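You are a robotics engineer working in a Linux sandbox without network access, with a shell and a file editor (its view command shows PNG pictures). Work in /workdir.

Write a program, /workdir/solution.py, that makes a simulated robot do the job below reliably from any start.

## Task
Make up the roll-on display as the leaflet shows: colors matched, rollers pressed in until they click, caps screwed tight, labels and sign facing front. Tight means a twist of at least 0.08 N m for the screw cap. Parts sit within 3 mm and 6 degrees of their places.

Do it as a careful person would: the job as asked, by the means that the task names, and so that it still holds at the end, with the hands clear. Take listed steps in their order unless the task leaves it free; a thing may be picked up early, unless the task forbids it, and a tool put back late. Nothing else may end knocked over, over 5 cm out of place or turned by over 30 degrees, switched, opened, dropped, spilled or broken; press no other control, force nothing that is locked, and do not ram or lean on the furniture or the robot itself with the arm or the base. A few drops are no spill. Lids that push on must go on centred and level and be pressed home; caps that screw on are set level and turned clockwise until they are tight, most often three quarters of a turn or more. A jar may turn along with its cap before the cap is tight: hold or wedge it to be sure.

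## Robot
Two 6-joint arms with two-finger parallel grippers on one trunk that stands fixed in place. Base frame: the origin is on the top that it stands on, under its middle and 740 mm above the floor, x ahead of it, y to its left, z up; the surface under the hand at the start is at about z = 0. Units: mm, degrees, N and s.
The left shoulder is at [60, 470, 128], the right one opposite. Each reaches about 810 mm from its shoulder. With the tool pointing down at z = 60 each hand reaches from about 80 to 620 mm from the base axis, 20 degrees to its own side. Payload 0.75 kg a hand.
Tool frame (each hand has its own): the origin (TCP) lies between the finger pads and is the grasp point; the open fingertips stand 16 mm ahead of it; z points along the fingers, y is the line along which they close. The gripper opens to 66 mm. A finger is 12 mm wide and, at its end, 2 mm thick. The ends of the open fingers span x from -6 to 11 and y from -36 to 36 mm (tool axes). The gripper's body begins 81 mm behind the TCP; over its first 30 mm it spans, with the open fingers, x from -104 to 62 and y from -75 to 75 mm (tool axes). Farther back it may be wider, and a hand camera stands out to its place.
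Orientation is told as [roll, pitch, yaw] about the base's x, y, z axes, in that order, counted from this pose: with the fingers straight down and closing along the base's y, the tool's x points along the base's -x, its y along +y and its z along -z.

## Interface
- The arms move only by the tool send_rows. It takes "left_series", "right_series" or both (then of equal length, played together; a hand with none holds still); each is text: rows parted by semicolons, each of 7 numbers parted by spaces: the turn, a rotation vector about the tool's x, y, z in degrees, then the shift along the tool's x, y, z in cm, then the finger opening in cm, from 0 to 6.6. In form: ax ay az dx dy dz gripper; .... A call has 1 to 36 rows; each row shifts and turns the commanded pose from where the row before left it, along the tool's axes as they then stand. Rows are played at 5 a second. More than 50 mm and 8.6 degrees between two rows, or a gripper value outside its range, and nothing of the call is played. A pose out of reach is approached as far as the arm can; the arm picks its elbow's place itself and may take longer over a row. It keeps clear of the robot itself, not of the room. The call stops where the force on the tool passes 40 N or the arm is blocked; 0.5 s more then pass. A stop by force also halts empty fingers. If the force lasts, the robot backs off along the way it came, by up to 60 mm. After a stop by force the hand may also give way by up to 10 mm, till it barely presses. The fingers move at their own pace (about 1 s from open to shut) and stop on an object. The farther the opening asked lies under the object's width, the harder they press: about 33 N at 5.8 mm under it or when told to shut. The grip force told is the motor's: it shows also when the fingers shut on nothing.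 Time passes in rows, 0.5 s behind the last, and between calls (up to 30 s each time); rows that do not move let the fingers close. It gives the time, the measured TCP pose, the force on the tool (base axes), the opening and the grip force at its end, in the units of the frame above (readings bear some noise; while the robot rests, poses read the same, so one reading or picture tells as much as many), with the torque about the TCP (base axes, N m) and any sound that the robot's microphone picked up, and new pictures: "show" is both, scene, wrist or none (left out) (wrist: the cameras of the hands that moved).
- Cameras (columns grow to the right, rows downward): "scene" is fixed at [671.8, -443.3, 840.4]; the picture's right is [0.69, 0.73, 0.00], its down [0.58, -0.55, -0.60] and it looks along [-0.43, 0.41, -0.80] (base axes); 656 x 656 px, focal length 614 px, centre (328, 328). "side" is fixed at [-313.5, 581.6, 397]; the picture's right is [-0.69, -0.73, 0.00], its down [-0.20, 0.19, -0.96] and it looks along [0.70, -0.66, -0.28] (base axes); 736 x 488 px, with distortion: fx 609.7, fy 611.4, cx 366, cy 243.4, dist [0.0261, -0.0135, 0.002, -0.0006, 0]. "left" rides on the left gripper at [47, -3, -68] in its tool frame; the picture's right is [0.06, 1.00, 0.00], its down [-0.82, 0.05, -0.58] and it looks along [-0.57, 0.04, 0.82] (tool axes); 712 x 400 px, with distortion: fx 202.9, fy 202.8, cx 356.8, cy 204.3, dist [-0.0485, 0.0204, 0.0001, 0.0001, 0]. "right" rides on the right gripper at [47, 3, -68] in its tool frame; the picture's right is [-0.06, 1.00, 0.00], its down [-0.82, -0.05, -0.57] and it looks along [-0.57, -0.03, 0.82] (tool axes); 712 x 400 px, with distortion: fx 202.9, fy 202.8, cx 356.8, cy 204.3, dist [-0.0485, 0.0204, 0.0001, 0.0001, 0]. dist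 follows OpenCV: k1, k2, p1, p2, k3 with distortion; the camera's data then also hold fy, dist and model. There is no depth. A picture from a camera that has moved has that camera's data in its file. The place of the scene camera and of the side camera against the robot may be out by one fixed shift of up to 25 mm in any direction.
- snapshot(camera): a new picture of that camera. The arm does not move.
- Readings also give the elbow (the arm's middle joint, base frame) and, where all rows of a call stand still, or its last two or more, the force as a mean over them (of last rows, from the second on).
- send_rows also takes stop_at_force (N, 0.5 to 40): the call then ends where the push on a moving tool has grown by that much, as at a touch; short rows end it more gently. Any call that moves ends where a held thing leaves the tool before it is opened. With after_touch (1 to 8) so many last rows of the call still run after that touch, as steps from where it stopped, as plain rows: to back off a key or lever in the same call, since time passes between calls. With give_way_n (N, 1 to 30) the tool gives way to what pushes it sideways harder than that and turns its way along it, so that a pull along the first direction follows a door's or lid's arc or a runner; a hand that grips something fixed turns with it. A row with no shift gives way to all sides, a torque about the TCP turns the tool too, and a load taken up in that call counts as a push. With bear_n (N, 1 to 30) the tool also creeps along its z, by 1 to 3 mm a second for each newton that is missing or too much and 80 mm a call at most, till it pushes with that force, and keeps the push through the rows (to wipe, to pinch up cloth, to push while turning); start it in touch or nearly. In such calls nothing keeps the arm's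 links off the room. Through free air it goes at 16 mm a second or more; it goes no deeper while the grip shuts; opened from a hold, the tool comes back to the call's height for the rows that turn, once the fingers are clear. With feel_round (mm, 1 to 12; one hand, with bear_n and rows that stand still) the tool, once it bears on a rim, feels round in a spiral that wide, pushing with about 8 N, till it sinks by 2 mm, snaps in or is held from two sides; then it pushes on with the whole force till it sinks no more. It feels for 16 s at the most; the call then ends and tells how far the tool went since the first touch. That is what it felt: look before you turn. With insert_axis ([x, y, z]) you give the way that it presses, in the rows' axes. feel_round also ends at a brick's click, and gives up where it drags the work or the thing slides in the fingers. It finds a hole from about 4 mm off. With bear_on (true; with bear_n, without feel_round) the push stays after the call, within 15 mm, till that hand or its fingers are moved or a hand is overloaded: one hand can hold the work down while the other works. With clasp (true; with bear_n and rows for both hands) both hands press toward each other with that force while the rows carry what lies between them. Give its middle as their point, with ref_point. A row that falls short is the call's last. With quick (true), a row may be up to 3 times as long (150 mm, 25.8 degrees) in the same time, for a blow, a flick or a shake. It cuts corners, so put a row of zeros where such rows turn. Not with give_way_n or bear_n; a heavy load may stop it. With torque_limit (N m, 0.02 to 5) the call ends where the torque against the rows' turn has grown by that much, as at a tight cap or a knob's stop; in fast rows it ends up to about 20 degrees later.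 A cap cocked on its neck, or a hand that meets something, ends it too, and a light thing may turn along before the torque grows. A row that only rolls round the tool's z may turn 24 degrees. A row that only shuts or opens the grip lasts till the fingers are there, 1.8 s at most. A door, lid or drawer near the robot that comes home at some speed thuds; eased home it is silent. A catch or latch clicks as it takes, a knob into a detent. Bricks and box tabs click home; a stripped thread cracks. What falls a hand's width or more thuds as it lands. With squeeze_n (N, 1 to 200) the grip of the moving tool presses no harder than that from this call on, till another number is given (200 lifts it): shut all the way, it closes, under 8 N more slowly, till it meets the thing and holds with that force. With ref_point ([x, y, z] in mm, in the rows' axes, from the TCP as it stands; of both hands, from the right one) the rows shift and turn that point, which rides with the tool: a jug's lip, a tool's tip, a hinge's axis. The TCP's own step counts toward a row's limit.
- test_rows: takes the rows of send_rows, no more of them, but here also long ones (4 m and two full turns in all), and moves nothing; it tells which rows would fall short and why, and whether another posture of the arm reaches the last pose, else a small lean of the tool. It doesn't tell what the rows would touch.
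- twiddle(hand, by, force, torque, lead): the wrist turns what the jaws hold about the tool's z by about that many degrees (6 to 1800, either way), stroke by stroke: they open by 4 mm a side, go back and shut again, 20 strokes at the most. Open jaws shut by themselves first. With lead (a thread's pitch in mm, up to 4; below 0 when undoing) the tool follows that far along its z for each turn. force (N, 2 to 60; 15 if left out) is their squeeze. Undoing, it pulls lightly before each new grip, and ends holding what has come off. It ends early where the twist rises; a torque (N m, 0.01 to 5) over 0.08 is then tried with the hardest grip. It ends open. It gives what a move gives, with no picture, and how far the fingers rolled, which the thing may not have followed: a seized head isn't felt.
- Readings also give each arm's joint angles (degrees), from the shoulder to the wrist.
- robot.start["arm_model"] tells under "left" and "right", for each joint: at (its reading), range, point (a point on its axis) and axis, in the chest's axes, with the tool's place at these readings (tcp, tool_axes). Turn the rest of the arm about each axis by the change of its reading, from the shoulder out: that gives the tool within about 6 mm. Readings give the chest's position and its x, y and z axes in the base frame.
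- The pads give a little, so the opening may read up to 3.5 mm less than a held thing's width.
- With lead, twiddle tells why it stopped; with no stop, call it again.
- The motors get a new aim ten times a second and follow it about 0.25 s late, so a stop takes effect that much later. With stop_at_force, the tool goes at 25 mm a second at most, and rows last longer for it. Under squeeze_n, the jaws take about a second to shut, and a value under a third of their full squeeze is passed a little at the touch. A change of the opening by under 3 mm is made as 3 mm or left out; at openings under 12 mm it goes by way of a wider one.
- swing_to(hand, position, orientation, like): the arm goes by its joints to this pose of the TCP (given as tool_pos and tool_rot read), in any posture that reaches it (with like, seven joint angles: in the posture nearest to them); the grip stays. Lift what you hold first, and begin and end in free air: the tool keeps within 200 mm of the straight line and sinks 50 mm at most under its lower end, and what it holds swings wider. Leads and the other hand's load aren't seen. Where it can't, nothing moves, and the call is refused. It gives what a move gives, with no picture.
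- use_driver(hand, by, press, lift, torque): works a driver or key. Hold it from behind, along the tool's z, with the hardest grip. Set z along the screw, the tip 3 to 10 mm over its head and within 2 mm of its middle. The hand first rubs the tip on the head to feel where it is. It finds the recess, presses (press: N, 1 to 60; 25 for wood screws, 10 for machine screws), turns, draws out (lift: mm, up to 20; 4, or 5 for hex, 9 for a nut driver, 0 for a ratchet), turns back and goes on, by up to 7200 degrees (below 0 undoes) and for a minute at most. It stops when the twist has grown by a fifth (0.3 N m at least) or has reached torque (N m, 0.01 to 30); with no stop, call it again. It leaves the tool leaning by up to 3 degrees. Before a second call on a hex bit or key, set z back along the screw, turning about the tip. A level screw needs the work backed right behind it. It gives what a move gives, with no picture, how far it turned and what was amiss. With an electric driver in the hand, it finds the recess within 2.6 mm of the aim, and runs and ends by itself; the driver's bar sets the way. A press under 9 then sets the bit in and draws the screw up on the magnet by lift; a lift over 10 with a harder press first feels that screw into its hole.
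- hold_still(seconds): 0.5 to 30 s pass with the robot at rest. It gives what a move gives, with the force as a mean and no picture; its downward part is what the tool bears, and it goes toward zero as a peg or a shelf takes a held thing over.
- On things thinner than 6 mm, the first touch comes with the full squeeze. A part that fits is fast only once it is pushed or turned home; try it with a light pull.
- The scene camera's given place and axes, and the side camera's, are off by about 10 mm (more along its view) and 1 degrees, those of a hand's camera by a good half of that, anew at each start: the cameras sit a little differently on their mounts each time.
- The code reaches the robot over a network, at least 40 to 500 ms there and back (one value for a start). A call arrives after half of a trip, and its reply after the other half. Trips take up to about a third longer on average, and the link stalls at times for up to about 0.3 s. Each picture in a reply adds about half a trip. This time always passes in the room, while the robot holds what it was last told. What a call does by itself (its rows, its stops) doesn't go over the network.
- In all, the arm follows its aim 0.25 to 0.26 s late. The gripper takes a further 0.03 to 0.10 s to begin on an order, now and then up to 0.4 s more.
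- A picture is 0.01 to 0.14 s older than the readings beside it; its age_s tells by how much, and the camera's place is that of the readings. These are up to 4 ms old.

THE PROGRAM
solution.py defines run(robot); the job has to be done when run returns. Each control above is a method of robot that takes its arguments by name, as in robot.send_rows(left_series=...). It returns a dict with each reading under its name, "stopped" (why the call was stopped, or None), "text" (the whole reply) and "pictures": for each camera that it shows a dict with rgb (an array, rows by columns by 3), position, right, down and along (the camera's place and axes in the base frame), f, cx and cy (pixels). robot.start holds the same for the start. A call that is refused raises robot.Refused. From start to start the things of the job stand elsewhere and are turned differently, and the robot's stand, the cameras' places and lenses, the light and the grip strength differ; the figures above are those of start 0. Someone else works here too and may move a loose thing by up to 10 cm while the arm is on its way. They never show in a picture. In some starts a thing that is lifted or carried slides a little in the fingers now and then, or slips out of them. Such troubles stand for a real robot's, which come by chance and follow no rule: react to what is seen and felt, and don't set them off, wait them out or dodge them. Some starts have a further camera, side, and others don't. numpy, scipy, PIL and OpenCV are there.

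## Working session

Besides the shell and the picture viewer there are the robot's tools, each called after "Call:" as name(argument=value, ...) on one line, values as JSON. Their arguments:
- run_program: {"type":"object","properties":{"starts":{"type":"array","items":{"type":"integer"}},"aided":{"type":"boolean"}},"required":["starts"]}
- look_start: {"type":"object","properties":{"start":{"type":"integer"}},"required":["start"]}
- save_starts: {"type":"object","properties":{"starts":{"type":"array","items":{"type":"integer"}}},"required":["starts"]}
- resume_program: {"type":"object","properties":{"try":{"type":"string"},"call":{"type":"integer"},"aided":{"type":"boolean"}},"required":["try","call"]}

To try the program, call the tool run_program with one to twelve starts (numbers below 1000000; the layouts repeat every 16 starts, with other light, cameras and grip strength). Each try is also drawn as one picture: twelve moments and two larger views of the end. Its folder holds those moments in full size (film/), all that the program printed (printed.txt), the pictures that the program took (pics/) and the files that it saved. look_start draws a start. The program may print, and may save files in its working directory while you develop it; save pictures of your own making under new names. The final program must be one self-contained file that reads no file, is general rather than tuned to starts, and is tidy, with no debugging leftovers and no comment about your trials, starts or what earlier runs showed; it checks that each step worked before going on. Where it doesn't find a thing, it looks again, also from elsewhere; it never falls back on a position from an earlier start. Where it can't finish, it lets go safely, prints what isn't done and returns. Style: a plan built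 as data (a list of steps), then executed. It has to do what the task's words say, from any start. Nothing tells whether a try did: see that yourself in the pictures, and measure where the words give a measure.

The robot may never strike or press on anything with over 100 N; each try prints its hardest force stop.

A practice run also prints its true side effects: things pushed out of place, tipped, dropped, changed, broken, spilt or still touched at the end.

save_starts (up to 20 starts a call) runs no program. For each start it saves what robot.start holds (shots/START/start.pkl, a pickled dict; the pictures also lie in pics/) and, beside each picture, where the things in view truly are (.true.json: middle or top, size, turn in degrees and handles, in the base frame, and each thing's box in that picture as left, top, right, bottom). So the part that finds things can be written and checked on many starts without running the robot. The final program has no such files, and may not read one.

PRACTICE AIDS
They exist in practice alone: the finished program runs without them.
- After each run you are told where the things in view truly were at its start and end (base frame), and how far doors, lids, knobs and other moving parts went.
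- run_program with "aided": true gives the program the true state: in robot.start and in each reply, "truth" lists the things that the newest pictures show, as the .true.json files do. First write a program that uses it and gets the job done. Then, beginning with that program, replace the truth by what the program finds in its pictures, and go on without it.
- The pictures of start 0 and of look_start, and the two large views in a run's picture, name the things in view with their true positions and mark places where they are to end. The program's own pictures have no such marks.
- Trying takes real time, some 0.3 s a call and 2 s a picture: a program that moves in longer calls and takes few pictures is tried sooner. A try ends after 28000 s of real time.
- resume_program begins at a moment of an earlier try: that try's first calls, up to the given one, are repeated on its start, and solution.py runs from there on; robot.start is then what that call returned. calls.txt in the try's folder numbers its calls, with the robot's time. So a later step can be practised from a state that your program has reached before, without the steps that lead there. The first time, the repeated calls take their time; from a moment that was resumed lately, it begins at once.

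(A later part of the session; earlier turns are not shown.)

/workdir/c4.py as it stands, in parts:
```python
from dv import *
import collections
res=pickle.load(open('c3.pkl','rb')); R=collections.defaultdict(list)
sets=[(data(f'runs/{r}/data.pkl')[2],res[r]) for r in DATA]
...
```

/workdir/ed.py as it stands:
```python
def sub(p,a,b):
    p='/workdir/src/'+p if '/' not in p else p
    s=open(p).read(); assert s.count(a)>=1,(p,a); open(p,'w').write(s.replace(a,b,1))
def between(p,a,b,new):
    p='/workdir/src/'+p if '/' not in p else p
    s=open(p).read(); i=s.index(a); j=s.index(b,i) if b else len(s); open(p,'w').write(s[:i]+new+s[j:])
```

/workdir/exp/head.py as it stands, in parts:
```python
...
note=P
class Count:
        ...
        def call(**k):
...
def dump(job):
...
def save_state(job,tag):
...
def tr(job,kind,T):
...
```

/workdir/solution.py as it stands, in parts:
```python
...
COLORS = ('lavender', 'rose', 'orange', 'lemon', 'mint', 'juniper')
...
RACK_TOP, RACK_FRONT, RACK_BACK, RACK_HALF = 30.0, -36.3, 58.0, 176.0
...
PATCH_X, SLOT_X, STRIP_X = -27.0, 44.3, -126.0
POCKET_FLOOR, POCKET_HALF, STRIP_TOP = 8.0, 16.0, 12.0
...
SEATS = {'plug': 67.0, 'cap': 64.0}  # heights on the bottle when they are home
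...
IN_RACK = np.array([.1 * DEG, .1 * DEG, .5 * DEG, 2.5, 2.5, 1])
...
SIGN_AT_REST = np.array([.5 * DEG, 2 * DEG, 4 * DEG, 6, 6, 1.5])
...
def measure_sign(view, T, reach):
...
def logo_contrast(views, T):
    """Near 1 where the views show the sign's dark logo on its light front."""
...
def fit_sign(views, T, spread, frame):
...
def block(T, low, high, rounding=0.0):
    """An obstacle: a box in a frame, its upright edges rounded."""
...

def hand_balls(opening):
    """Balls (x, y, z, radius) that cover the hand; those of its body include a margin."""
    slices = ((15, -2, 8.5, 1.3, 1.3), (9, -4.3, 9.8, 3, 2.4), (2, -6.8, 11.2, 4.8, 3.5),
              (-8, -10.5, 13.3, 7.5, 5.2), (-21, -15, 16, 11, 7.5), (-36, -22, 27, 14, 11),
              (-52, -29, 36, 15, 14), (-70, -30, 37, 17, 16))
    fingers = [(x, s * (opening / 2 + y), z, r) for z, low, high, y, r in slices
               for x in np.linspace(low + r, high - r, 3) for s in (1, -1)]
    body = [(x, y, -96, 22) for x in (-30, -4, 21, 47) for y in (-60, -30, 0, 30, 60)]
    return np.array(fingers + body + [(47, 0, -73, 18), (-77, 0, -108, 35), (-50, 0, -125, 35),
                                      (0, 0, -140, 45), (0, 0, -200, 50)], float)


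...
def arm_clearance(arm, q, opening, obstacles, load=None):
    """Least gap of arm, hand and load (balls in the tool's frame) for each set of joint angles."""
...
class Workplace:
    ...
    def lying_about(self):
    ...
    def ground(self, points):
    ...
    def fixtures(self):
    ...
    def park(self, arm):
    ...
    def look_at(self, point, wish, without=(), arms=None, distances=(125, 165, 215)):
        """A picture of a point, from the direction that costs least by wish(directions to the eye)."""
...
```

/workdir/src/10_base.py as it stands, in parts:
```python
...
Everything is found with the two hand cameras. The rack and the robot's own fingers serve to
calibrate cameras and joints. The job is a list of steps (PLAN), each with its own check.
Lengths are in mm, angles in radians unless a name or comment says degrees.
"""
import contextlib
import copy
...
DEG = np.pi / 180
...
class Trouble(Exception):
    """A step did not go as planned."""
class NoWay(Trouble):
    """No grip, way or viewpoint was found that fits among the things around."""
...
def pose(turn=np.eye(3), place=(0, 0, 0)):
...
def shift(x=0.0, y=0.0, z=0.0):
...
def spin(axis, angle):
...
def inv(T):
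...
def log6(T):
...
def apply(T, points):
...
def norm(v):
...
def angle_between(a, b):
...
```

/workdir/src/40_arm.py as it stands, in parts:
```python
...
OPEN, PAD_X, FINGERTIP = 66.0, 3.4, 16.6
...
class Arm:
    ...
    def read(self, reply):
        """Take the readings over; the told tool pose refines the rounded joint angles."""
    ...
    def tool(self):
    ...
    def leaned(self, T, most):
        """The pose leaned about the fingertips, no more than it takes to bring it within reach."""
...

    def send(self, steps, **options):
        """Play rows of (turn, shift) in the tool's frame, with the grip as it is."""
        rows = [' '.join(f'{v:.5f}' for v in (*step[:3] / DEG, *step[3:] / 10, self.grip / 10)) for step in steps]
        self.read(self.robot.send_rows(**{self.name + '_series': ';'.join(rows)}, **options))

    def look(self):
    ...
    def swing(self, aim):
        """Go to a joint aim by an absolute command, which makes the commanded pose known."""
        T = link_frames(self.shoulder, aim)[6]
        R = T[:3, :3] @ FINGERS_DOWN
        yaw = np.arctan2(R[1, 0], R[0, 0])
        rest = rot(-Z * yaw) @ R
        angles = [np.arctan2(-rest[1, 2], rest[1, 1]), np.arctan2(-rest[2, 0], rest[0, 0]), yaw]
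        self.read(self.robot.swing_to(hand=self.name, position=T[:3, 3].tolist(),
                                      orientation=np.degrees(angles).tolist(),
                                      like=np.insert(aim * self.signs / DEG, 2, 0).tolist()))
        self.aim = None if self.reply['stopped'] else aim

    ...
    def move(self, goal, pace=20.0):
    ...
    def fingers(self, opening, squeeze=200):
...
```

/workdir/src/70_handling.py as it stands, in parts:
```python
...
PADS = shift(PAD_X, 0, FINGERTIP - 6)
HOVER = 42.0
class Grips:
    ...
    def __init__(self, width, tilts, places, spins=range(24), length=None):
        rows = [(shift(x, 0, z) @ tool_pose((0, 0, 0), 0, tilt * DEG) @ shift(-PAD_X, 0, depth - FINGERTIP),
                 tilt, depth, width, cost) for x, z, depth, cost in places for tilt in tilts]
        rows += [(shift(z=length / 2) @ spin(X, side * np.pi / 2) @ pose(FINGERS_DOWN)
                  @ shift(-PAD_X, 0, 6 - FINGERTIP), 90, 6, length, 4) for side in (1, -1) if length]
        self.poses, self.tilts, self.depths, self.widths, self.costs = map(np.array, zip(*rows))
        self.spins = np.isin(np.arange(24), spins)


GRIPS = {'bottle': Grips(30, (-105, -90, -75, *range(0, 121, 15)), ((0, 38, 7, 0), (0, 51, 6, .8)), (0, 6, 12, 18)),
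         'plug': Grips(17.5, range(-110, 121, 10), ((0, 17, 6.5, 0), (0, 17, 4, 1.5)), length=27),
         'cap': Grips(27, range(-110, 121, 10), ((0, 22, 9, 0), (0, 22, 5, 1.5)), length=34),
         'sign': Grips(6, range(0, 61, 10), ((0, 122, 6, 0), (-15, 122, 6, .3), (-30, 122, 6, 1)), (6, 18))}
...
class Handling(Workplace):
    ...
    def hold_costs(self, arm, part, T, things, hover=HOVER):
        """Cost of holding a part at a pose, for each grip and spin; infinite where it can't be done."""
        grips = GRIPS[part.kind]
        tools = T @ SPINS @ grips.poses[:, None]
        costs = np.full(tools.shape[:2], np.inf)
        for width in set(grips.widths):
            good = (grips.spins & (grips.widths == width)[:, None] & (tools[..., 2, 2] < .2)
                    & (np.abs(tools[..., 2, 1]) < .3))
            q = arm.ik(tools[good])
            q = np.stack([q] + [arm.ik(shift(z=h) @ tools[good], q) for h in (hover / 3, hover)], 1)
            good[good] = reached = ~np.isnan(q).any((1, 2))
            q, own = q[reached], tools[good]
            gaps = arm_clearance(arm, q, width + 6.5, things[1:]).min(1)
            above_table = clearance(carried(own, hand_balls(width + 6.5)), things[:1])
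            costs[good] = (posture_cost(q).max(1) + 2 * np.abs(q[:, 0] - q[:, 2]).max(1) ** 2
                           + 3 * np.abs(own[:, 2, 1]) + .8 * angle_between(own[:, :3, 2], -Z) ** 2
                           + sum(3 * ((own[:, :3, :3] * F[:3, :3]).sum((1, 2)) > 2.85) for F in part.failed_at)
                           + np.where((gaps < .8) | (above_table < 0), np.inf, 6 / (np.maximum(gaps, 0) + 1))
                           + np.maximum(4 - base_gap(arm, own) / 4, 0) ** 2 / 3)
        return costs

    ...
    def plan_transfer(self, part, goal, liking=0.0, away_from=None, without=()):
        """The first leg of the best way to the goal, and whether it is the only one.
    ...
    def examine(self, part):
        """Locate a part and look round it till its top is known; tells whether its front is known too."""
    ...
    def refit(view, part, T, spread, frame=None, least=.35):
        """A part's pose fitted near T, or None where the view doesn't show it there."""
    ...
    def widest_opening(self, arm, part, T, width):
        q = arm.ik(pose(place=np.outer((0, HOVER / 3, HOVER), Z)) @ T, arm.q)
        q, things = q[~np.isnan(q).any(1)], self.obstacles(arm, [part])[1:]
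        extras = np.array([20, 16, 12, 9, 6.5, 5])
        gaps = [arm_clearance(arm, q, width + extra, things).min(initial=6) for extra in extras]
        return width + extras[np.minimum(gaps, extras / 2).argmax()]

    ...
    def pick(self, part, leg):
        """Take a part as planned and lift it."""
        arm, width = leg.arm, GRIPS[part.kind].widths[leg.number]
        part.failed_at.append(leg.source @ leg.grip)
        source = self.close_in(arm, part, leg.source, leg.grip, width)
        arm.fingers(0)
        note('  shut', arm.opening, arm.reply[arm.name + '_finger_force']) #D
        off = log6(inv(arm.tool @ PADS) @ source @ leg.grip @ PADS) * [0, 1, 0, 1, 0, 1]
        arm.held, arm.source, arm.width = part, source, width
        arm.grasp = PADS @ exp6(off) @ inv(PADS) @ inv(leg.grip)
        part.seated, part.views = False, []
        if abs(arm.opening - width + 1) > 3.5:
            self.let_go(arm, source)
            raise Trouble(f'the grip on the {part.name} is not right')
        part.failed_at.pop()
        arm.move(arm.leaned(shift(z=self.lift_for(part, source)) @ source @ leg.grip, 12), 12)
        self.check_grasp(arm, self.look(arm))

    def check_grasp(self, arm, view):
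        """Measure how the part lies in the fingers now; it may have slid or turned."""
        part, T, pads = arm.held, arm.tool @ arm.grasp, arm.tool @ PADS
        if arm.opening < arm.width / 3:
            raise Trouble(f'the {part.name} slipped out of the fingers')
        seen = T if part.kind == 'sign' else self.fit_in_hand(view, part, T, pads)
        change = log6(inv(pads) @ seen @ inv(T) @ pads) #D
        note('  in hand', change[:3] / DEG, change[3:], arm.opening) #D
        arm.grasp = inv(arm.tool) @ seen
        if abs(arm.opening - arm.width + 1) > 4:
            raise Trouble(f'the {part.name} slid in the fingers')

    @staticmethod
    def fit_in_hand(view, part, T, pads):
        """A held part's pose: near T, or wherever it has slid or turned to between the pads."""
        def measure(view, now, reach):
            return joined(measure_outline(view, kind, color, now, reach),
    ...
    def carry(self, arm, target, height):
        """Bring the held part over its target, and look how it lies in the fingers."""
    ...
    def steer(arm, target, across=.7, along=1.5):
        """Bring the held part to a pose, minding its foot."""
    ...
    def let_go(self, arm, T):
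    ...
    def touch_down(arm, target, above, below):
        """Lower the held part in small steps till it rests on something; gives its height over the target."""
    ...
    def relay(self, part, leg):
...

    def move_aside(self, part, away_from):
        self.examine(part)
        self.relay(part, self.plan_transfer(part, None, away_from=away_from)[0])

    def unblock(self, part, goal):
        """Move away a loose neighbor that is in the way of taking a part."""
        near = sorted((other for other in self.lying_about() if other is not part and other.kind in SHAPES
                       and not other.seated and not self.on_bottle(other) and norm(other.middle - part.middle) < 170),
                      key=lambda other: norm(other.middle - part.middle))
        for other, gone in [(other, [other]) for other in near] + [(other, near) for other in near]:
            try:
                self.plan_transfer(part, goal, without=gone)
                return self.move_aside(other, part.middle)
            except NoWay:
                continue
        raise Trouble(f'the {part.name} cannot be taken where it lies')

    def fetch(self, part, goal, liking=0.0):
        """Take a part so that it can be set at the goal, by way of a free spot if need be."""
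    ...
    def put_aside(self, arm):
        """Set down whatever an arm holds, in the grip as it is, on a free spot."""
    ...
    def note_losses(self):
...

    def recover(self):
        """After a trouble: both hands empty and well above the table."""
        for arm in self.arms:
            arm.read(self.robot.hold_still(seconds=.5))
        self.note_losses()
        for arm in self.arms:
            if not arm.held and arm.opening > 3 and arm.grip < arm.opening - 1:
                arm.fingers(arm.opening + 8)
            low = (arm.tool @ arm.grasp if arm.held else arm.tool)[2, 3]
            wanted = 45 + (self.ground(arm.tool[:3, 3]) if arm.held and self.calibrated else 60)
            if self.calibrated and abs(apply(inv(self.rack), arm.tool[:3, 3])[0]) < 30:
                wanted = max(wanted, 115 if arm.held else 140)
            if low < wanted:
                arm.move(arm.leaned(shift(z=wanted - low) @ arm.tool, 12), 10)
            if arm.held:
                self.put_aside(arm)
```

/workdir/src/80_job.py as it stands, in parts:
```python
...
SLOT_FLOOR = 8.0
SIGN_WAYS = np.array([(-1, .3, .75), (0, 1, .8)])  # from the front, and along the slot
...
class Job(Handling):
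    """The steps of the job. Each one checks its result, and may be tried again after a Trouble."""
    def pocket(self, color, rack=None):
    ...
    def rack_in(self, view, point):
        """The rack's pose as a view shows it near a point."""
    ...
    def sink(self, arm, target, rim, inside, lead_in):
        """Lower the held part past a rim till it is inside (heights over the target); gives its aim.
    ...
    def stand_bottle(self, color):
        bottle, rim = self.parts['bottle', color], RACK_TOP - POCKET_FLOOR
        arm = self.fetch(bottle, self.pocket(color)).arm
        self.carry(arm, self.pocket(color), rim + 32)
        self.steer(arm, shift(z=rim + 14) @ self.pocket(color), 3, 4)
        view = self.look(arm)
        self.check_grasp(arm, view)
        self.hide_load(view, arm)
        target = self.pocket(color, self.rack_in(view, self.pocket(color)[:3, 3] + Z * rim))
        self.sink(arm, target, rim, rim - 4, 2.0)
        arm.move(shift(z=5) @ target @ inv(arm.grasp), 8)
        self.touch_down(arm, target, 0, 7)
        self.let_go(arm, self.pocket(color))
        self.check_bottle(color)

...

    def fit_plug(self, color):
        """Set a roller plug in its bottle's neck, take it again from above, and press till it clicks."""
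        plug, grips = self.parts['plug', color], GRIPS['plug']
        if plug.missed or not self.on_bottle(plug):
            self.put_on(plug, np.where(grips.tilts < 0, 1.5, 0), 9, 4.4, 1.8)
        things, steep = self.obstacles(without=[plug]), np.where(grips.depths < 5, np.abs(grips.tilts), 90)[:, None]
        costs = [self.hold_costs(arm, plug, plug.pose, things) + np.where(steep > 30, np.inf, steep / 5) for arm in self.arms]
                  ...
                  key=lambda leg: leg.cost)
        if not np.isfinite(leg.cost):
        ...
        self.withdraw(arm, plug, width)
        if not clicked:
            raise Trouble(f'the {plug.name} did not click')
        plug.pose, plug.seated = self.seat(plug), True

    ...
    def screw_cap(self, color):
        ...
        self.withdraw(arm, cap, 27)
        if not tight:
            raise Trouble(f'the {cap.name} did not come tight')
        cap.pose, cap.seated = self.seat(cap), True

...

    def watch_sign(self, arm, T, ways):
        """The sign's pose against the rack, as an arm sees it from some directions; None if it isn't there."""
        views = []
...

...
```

```bash
cd /workdir && cat > p1.py <<'EOF'
from ed import *
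# refusals
sub('40_arm.py','''    def send(self, steps, **options):''','''    def call(self, control, **options):
        try:
            self.read(getattr(self.robot, control)(**options))
        except self.robot.Refused as refusal:
            self.aim = None
            raise NoWay(f'the {self.name} arm refuses: {refusal}') from refusal

    def send(self, steps, **options):''')
sub('40_arm.py','''self.read(self.robot.send_rows(**{self.name + '_series': ';'.join(rows)}, **options))''','''self.call('send_rows', **{self.name + '_series': ';'.join(rows)}, **options)''')
between('40_arm.py','''        self.read(self.robot.swing_to(''','''        self.aim = None if self.reply['stopped']''','''        self.call('swing_to', hand=self.name, position=T[:3, 3].tolist(), orientation=np.degrees(angles).tolist(),
                  like=np.insert(aim * self.signs / DEG, 2, 0).tolist())
''')
sub('70_handling.py','''arm.read(self.robot.hold_still(seconds=.5))''','''arm.call('hold_still', seconds=.5)''')
# shallow grip
sub('70_handling.py','''        self.spins = np.isin(np.arange(24), spins)
''','''        self.spins, self.openings = np.isin(np.arange(24), spins), self.widths + np.where(self.depths < 3, 4, 6.5)
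''')
sub('70_handling.py','''((0, 17, 6.5, 0), (0, 17, 4, 1.5)), length=27)''','''((0, 17, 6.5, 0), (0, 17, 4, 1.5), (0, 19.5, 2.2, 7)), length=27)''')
sub('70_handling.py','''        for width in set(grips.widths):
            good = (grips.spins & (grips.widths == width)[:, None]''','''        for opening in set(grips.openings):
            good = (grips.spins & (grips.openings == opening)[:, None]''')
sub('70_handling.py','arm_clearance(arm, q, width + 6.5, things[1:])','arm_clearance(arm, q, opening, things[1:])')
sub('70_handling.py','hand_balls(width + 6.5)','hand_balls(opening)')
sub('70_handling.py','np.array([20, 16, 12, 9, 6.5, 5])','np.array([20, 16, 12, 9, 6.5, 5, 4])')
sub('80_job.py','np.where(grips.depths < 5, np.abs(grips.tilts), 90)','np.where(grips.depths == 4, np.abs(grips.tilts), 90)')

sub('80_job.py','''            self.check_grasp(arm, self.look(arm))
        raise Trouble(f'the {arm.held.name} does not go into its place')
''','''            self.check_grasp(arm, self.look(arm))
            if arm.held is self.sign:
                self.watch_held_sign(arm)
        raise Trouble(f'the {arm.held.name} does not go into its place')

    def clear_away(self, kind, color):
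        """Move a part to a free spot if it lies on the rack, or would be hard to take beside the full rack."""
        def best_grip(things):
            return min((self.hold_costs(arm, part, part.pose, things).min(1) + GRIPS[kind].costs).min() for arm in self.arms)

        part = self.parts[kind, color]
        if part.pose is not None:
            stacks = [block(self.pocket(other), (-15, -15, 0), (15, 15, 94), 3) for other in range(6)]
            now, later = best_grip(self.fixtures()), best_grip(self.fixtures() + stacks)
            note('clear?', part.name, round(now, 1), round(later, 1)) if later > 5 else 0 #D
            if self.ground(part.middle) in (POCKET_FLOOR, RACK_TOP) or later > max(8, now + 3):
                self.move_aside(part)
''')
sub('80_job.py','''        arm = self.fetch(bottle, self.pocket(color)).arm
''','''        for other in self.lying_about():
            if other is not bottle and not other.seated and norm((other.middle - self.pocket(color)[:3, 3])[:2]) < 36:
                self.move_aside(other)
        arm = self.fetch(bottle, self.pocket(color)).arm
''')
between('70_handling.py','    def move_aside','    def unblock','''    def move_aside(self, part, away_from=None):
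        self.examine(part)
        try:
            leg = self.plan_transfer(part, None, away_from=away_from)[0]
        except NoWay:
            if away_from is not None:
                raise
            self.unblock(part, None)
            return self.move_aside(part, part.middle)
        self.relay(part, leg)

''')
sub('80_job.py','''    def fit_plug(self, color):''','''    def seat_gap(self, part):
        """How far above its seat a plug or a cap is seen from the front; NaN if it isn't seen there."""
        stack = [self.parts[kind, part.color] for kind in SHAPES]
        bottle, front = stack[0], self.rack[:3, :3] @ np.array([-1, 0, .5])
        view = self.look_at(apply(bottle.pose, Z * 65), lambda d: 6 * angle_between(d, front), stack)
        base = self.refit(view, bottle, bottle.pose, IN_RACK * [5, 5, 6, 1, 1, 2])
        if base is not None:
            seat = base @ shift(z=SEATS[part.kind])
            seen = self.refit(view, part, seat @ shift(z=1.5), np.array([DEG, DEG, .1 * DEG, .2, .2, 3]), seat)
            note('gap', part.name, None if seen is None else log6(inv(seat) @ seen) / ([DEG] * 3 + [1] * 3), 'bottle', log6(inv(self.pocket(part.color)) @ base) / ([DEG] * 3 + [1] * 3), 'elev', round(90 - angle_between(view.eye - seat[:3, 3], Z) / DEG)) #D
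            if seen is not None:
                return apply(inv(seat), seen[:3, 3])[2]
        part.missed = True
        return np.nan

    def fit_plug(self, color):''')
sub('80_job.py','''        if not clicked:
            raise Trouble(f'the {plug.name} did not click')
''','''        gap = self.seat_gap(plug)
        if not gap < (2.5 if clicked else .7):
            raise Trouble(f'the {plug.name} did not click home')
''')
sub('80_job.py','''        if not tight:
            raise Trouble(f'the {cap.name} did not come tight')
''','''        gap = self.seat_gap(cap)
        if not (tight and gap < 3):
            raise Trouble(f'the {cap.name} did not come tight')
''')
between('80_job.py','    def watch_sign',None,'''    def watch_sign(self, observer, guesses):
        """The sign's pose against the rack, as an arm sees it near one of some guesses."""
        def count(T):
            return sum(len(measure_sign(view, T, 1)[0]) for view in views)

        views = []
        for way in SIGN_WAYS * [1, observer.side, 1]:
            view = self.look_at(apply(guesses[0], Z * 50), lambda d: 8 * angle_between(d, self.rack[:3, :3] @ way),
                                [self.sign], [observer], (170, 200, 240))
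            view.camera = self.rack @ inv(self.rack_in(view, apply(self.rack, (SLOT_X, 0, RACK_TOP)))) @ view.camera
            view.eye = view.camera[:3, 3]
            views.append(view)
        options = [fit_sign(views, T, SIGN_AT_REST * [5, .5, .4, .3, .6, 3], T @ shift(z=70)) for T in guesses]
        seen = max(options, key=lambda T: count(T) * (1 + .1 * (T is options[0])))
        note('watch sign', [count(T) for T in options], log6(inv(guesses[0]) @ seen) / ([DEG] * 3 + [1] * 3), round(logo_contrast(views, seen), 2)); tr(self, 'sign', seen) #D
        if count(seen) < 50 or logo_contrast(views, seen) < .25:
            raise Trouble('the sign is not seen at the slot')
        return seen

    def watch_held_sign(self, arm):
        """Measure with the other hand's camera how the sign hangs in the fingers."""
        T = arm.tool @ arm.grasp
        pads = pose(T[:3, :3], (arm.tool @ PADS)[:3, 3])
        guesses = [pads @ spin(X, turn * DEG) @ shift(z=-slide) @ inv(pads) @ T
                   for slide in (0, 6, 12) for turn in (0, -5, 5, -10, 10)]
        arm.grasp = inv(arm.tool) @ self.watch_sign(self.arms[arm is self.arms[0]], guesses)

    def stand_sign(self):
        """Stand the sign in the rack's slot, and see that it stays upright."""
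        goal, rim = self.rack @ shift(SLOT_X, 0, SLOT_FLOOR), RACK_TOP - SLOT_FLOOR
        arm = self.fetch(self.sign, goal).arm
        self.carry(arm, goal, HOVER + 6)
        self.steer(arm, shift(z=rim + 14) @ goal, 1.5, 2)
        self.watch_held_sign(arm)
        self.sink(arm, goal, rim, rim - 6, 1.2)
        self.touch_down(arm, goal, rim - 9, 12)
        self.let_go(arm, goal)
        self.park(arm)
        self.sign.pose = self.watch_sign(self.arms[arm is self.arms[0]],
                                         [goal @ spin(Y, lean * DEG) for lean in (0, -3.5, 3.5, -7, 7)])
        off = np.abs(apply(inv(goal) @ self.sign.pose, Z * 100) - Z * 100)
        note('sign off', off) #D
        if (off > (3.2, 4, 4)).any():
            raise Trouble('the sign does not stand upright in its slot')
        self.sign.seated = True

    def finish(self):
        """Leave both hands empty, open and clear of the display."""
        self.recover()
        for arm in self.arms:
            with contextlib.suppress(Trouble):
                self.park(arm)
                arm.fingers(OPEN)


# ---------------------------------------------------------------------------- the plan

Step = collections.namedtuple('Step', 'stage text action arguments needs')
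TRIES = 6


def make_plan():
    """The leaflet's steps in their order; each names the steps that it builds on."""
    survey = Step('survey', 'find the rack and the parts', Job.set_up, (), ())
    clearing = [Step('clearing', f'move the {name} {kind} out of the way', Job.clear_away, (kind, color), (survey,))
                for kind in SHAPES for color, name in enumerate(COLORS)]
    bottles = [Step('bottles', f'stand the {name} bottle in its pocket', Job.stand_bottle, (color,), (survey,))
               for color, name in enumerate(COLORS)]
    plugs = [Step('plugs', f'press in the {name} roller', Job.fit_plug, (color,), (bottles[color],))
             for color, name in enumerate(COLORS)]
    caps = [Step('caps', f'screw on the {name} cap', Job.screw_cap, (color,), (plugs[color],))
            for color, name in enumerate(COLORS)]
    sign = Step('sign', 'stand the sign in its slot', Job.stand_sign, (), (survey,))
    return [survey, *clearing, *bottles, *plugs, *caps, sign]


def attempt(job, step):
    """Carry out a step; whatever goes wrong, the hands are freed again. Tells whether it worked."""
    try:
        step.action(job, *step.arguments)
        save_state(job, step.text) if step.stage != 'clearing' else 0 #D
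        return True
    except Exception as trouble:
        print(f'Could not {step.text} at this try: {trouble}')
        note('TROUBLE', step.text, '|', trouble if isinstance(trouble, Trouble) else traceback.format_exc()) #D
        job.recover()
        return False


def run(robot):
    job, plan, done = Job(robot), make_plan(), set()
    job = Job(Count(robot)) #D
    for _, steps in itertools.groupby(plan, key=lambda step: step.stage):
        for step in list(steps) * TRIES:
            if step not in done and done.issuperset(step.needs) and attempt(job, step):
                done.add(step)
    job.finish()
    undone = [step.text for step in plan if step not in done and step.stage != 'clearing']
    print('Not done: ' + '; '.join(undone) if undone else 'The display is made up.')
    note('END', undone); dump(job) #D
''')
sub('10_base.py','import contextlib','import collections\nimport contextlib')
sub('10_base.py','The job is a list of steps (PLAN), each with its own check.','The job is a list of steps (make_plan), each with its own check.')
between('70_handling.py','    def recover',None,'''    def free_hand(self, arm):
        """Raise a hand well above the table, and set down what it holds."""
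        if not arm.held and arm.opening > 3 and arm.grip < arm.opening - 1:
            arm.fingers(min(arm.opening + 8, OPEN))
        low = (arm.tool @ arm.grasp if arm.held else arm.tool)[2, 3]
        wanted = 45 + (self.ground(arm.tool[:3, 3]) if arm.held else 60)
        if self.calibrated and (np.abs(apply(inv(self.rack), arm.tool[:3, 3])[:2]) < (30, 190)).all():
            wanted = max(wanted, 115 if arm.held else 140)
        if low < wanted:
            arm.move(arm.leaned(shift(z=wanted - low) @ arm.tool, 12), 10)
        if arm.held:
            self.put_aside(arm)

    def recover(self):
        """After a trouble: both hands empty and well above the table."""
        for arm in self.arms:
            for _ in range(3):
                try:
                    arm.call('hold_still', seconds=.5)
                    self.note_losses()
                    self.free_hand(arm)
                    break
                except Trouble as trouble:
                    print(f'Could not free the {arm.name} hand at this try: {trouble}')
                    note('TROUBLE in recovery', trouble) #D
''')
EOF
python3 p1.py && python3 build.py exp/head.py && python3 -c "import ast;ast.parse(open('solution.py').read())" && cat dv.py | head -40; ls shots | head -30
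```

```text
import json,glob,pickle,os
from lib import *
from montage import montage
import geo
np.set_printoptions(precision=2,suppress=True,linewidth=200)
class _R: start=geo.load(0)
def mkarms(): return {n:Arm(_R,n) for n in('left','right')}
def pics(run,cal=None):
    A=mkarms(); out=[]
    for f in sorted(glob.glob(f'/workdir/runs/{run}/pics/*.json'),key=lambda f:int(os.path.basename(f).split('_')[0])):
        n=f.split('_')[-1][:-5]
        if n not in A: continue
        c=json.load(open(f)); c['rgb']=cv2.imread(f[:-5]+'.png')[...,::-1]; a=A[n]
        u,_,v=np.linalg.svd(np.stack([c['right'],c['down'],c['along']],1))
        a.q=joint_angles(a.shoulder,pose(u@v,c['position'])@inv(a.nominal_mount))
        if cal: p=np.array(cal[n],float); a.mount=a.nominal_mount@exp6(np.r_[p[:3]*DEG,p[3:6]]); a.offsets=p[6:]*DEG
        v=View(a,c); v.tag=os.path.basename(f)[:-5]; out.append(v)
    return A,out
def data(fn):
    d=pickle.load(open(fn,'rb')); A=mkarms(); V=[]
    for n,(m,o) in d['arms'].items(): A[n].mount,A[n].offsets=m,o
    for c in d['views']:
        a=A[c['arm']]; a.q=c['q']; a.opening=c['opening']; v=View(a,c); v.tag=c['tag']; V.append(v)
    return A,d['rack'],V,d['extra']
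def ortho(v,z,x0,x1,y0,y1,k,F=np.eye(4),grid=50):
    xs=np.arange(x1,x0,-1/k); ys=np.arange(y1,y0,-1/k)
    P=apply(F,np.stack([*np.meshgrid(xs,ys,indexing='ij'),np.full((len(xs),len(ys)),z)],-1))
    im=np.ascontiguousarray(cv2.remap(v.rgb,v.project(P).astype(np.float32),None,cv2.INTER_CUBIC)[...,::-1])
    if grid:
        for x in np.arange(np.ceil(x0/grid)*grid,x1,grid):
            r=int(round((x1-x)*k)); im[min(r,len(im)-1),::4]=(255,255,0); cv2.putText(im,f'{x:g}',(0,r),0,.35,(0,255,255))
        for y in np.arange(np.ceil(y0/grid)*grid,y1,grid):
            c=int(round((y1-y)*k)); im[::4,min(c,im.shape[1]-1)]=(255,255,0); cv2.putText(im,f'{y:g}',(c,10),0,.35,(0,255,255))
    return im
def save(ims,cols,scale=1,fn='m1'): cv2.imwrite(f'/workdir/v/{fn}.png',montage(ims,cols,scale))
CAL0=dict(left=[-.36,0,.14,.36,-.98,-.07,-.19,-.01,.3,1.09,-.73,.92],right=[-.2,-.13,-.1,1.92,-1.16,3.45,-.15,-.1,.2,.9,-1.17,1.75])
DATA=['011_start9']+[f'012_start{s}' for s in (1,3,4,5,12,13,14)]
def truth(s):
    T={}
    for f in glob.glob(f'/workdir/shots/{s%16}/pics/*.true.json')+glob.glob(f'/workdir/shots/{s%16+16}/pics/*.true.json'):
0
1
10
1000
11
12
13
14
15
16
17
18
19
2
20
21
22
23
24
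25
26
27
28
29
3
30
31
4
41
5
```

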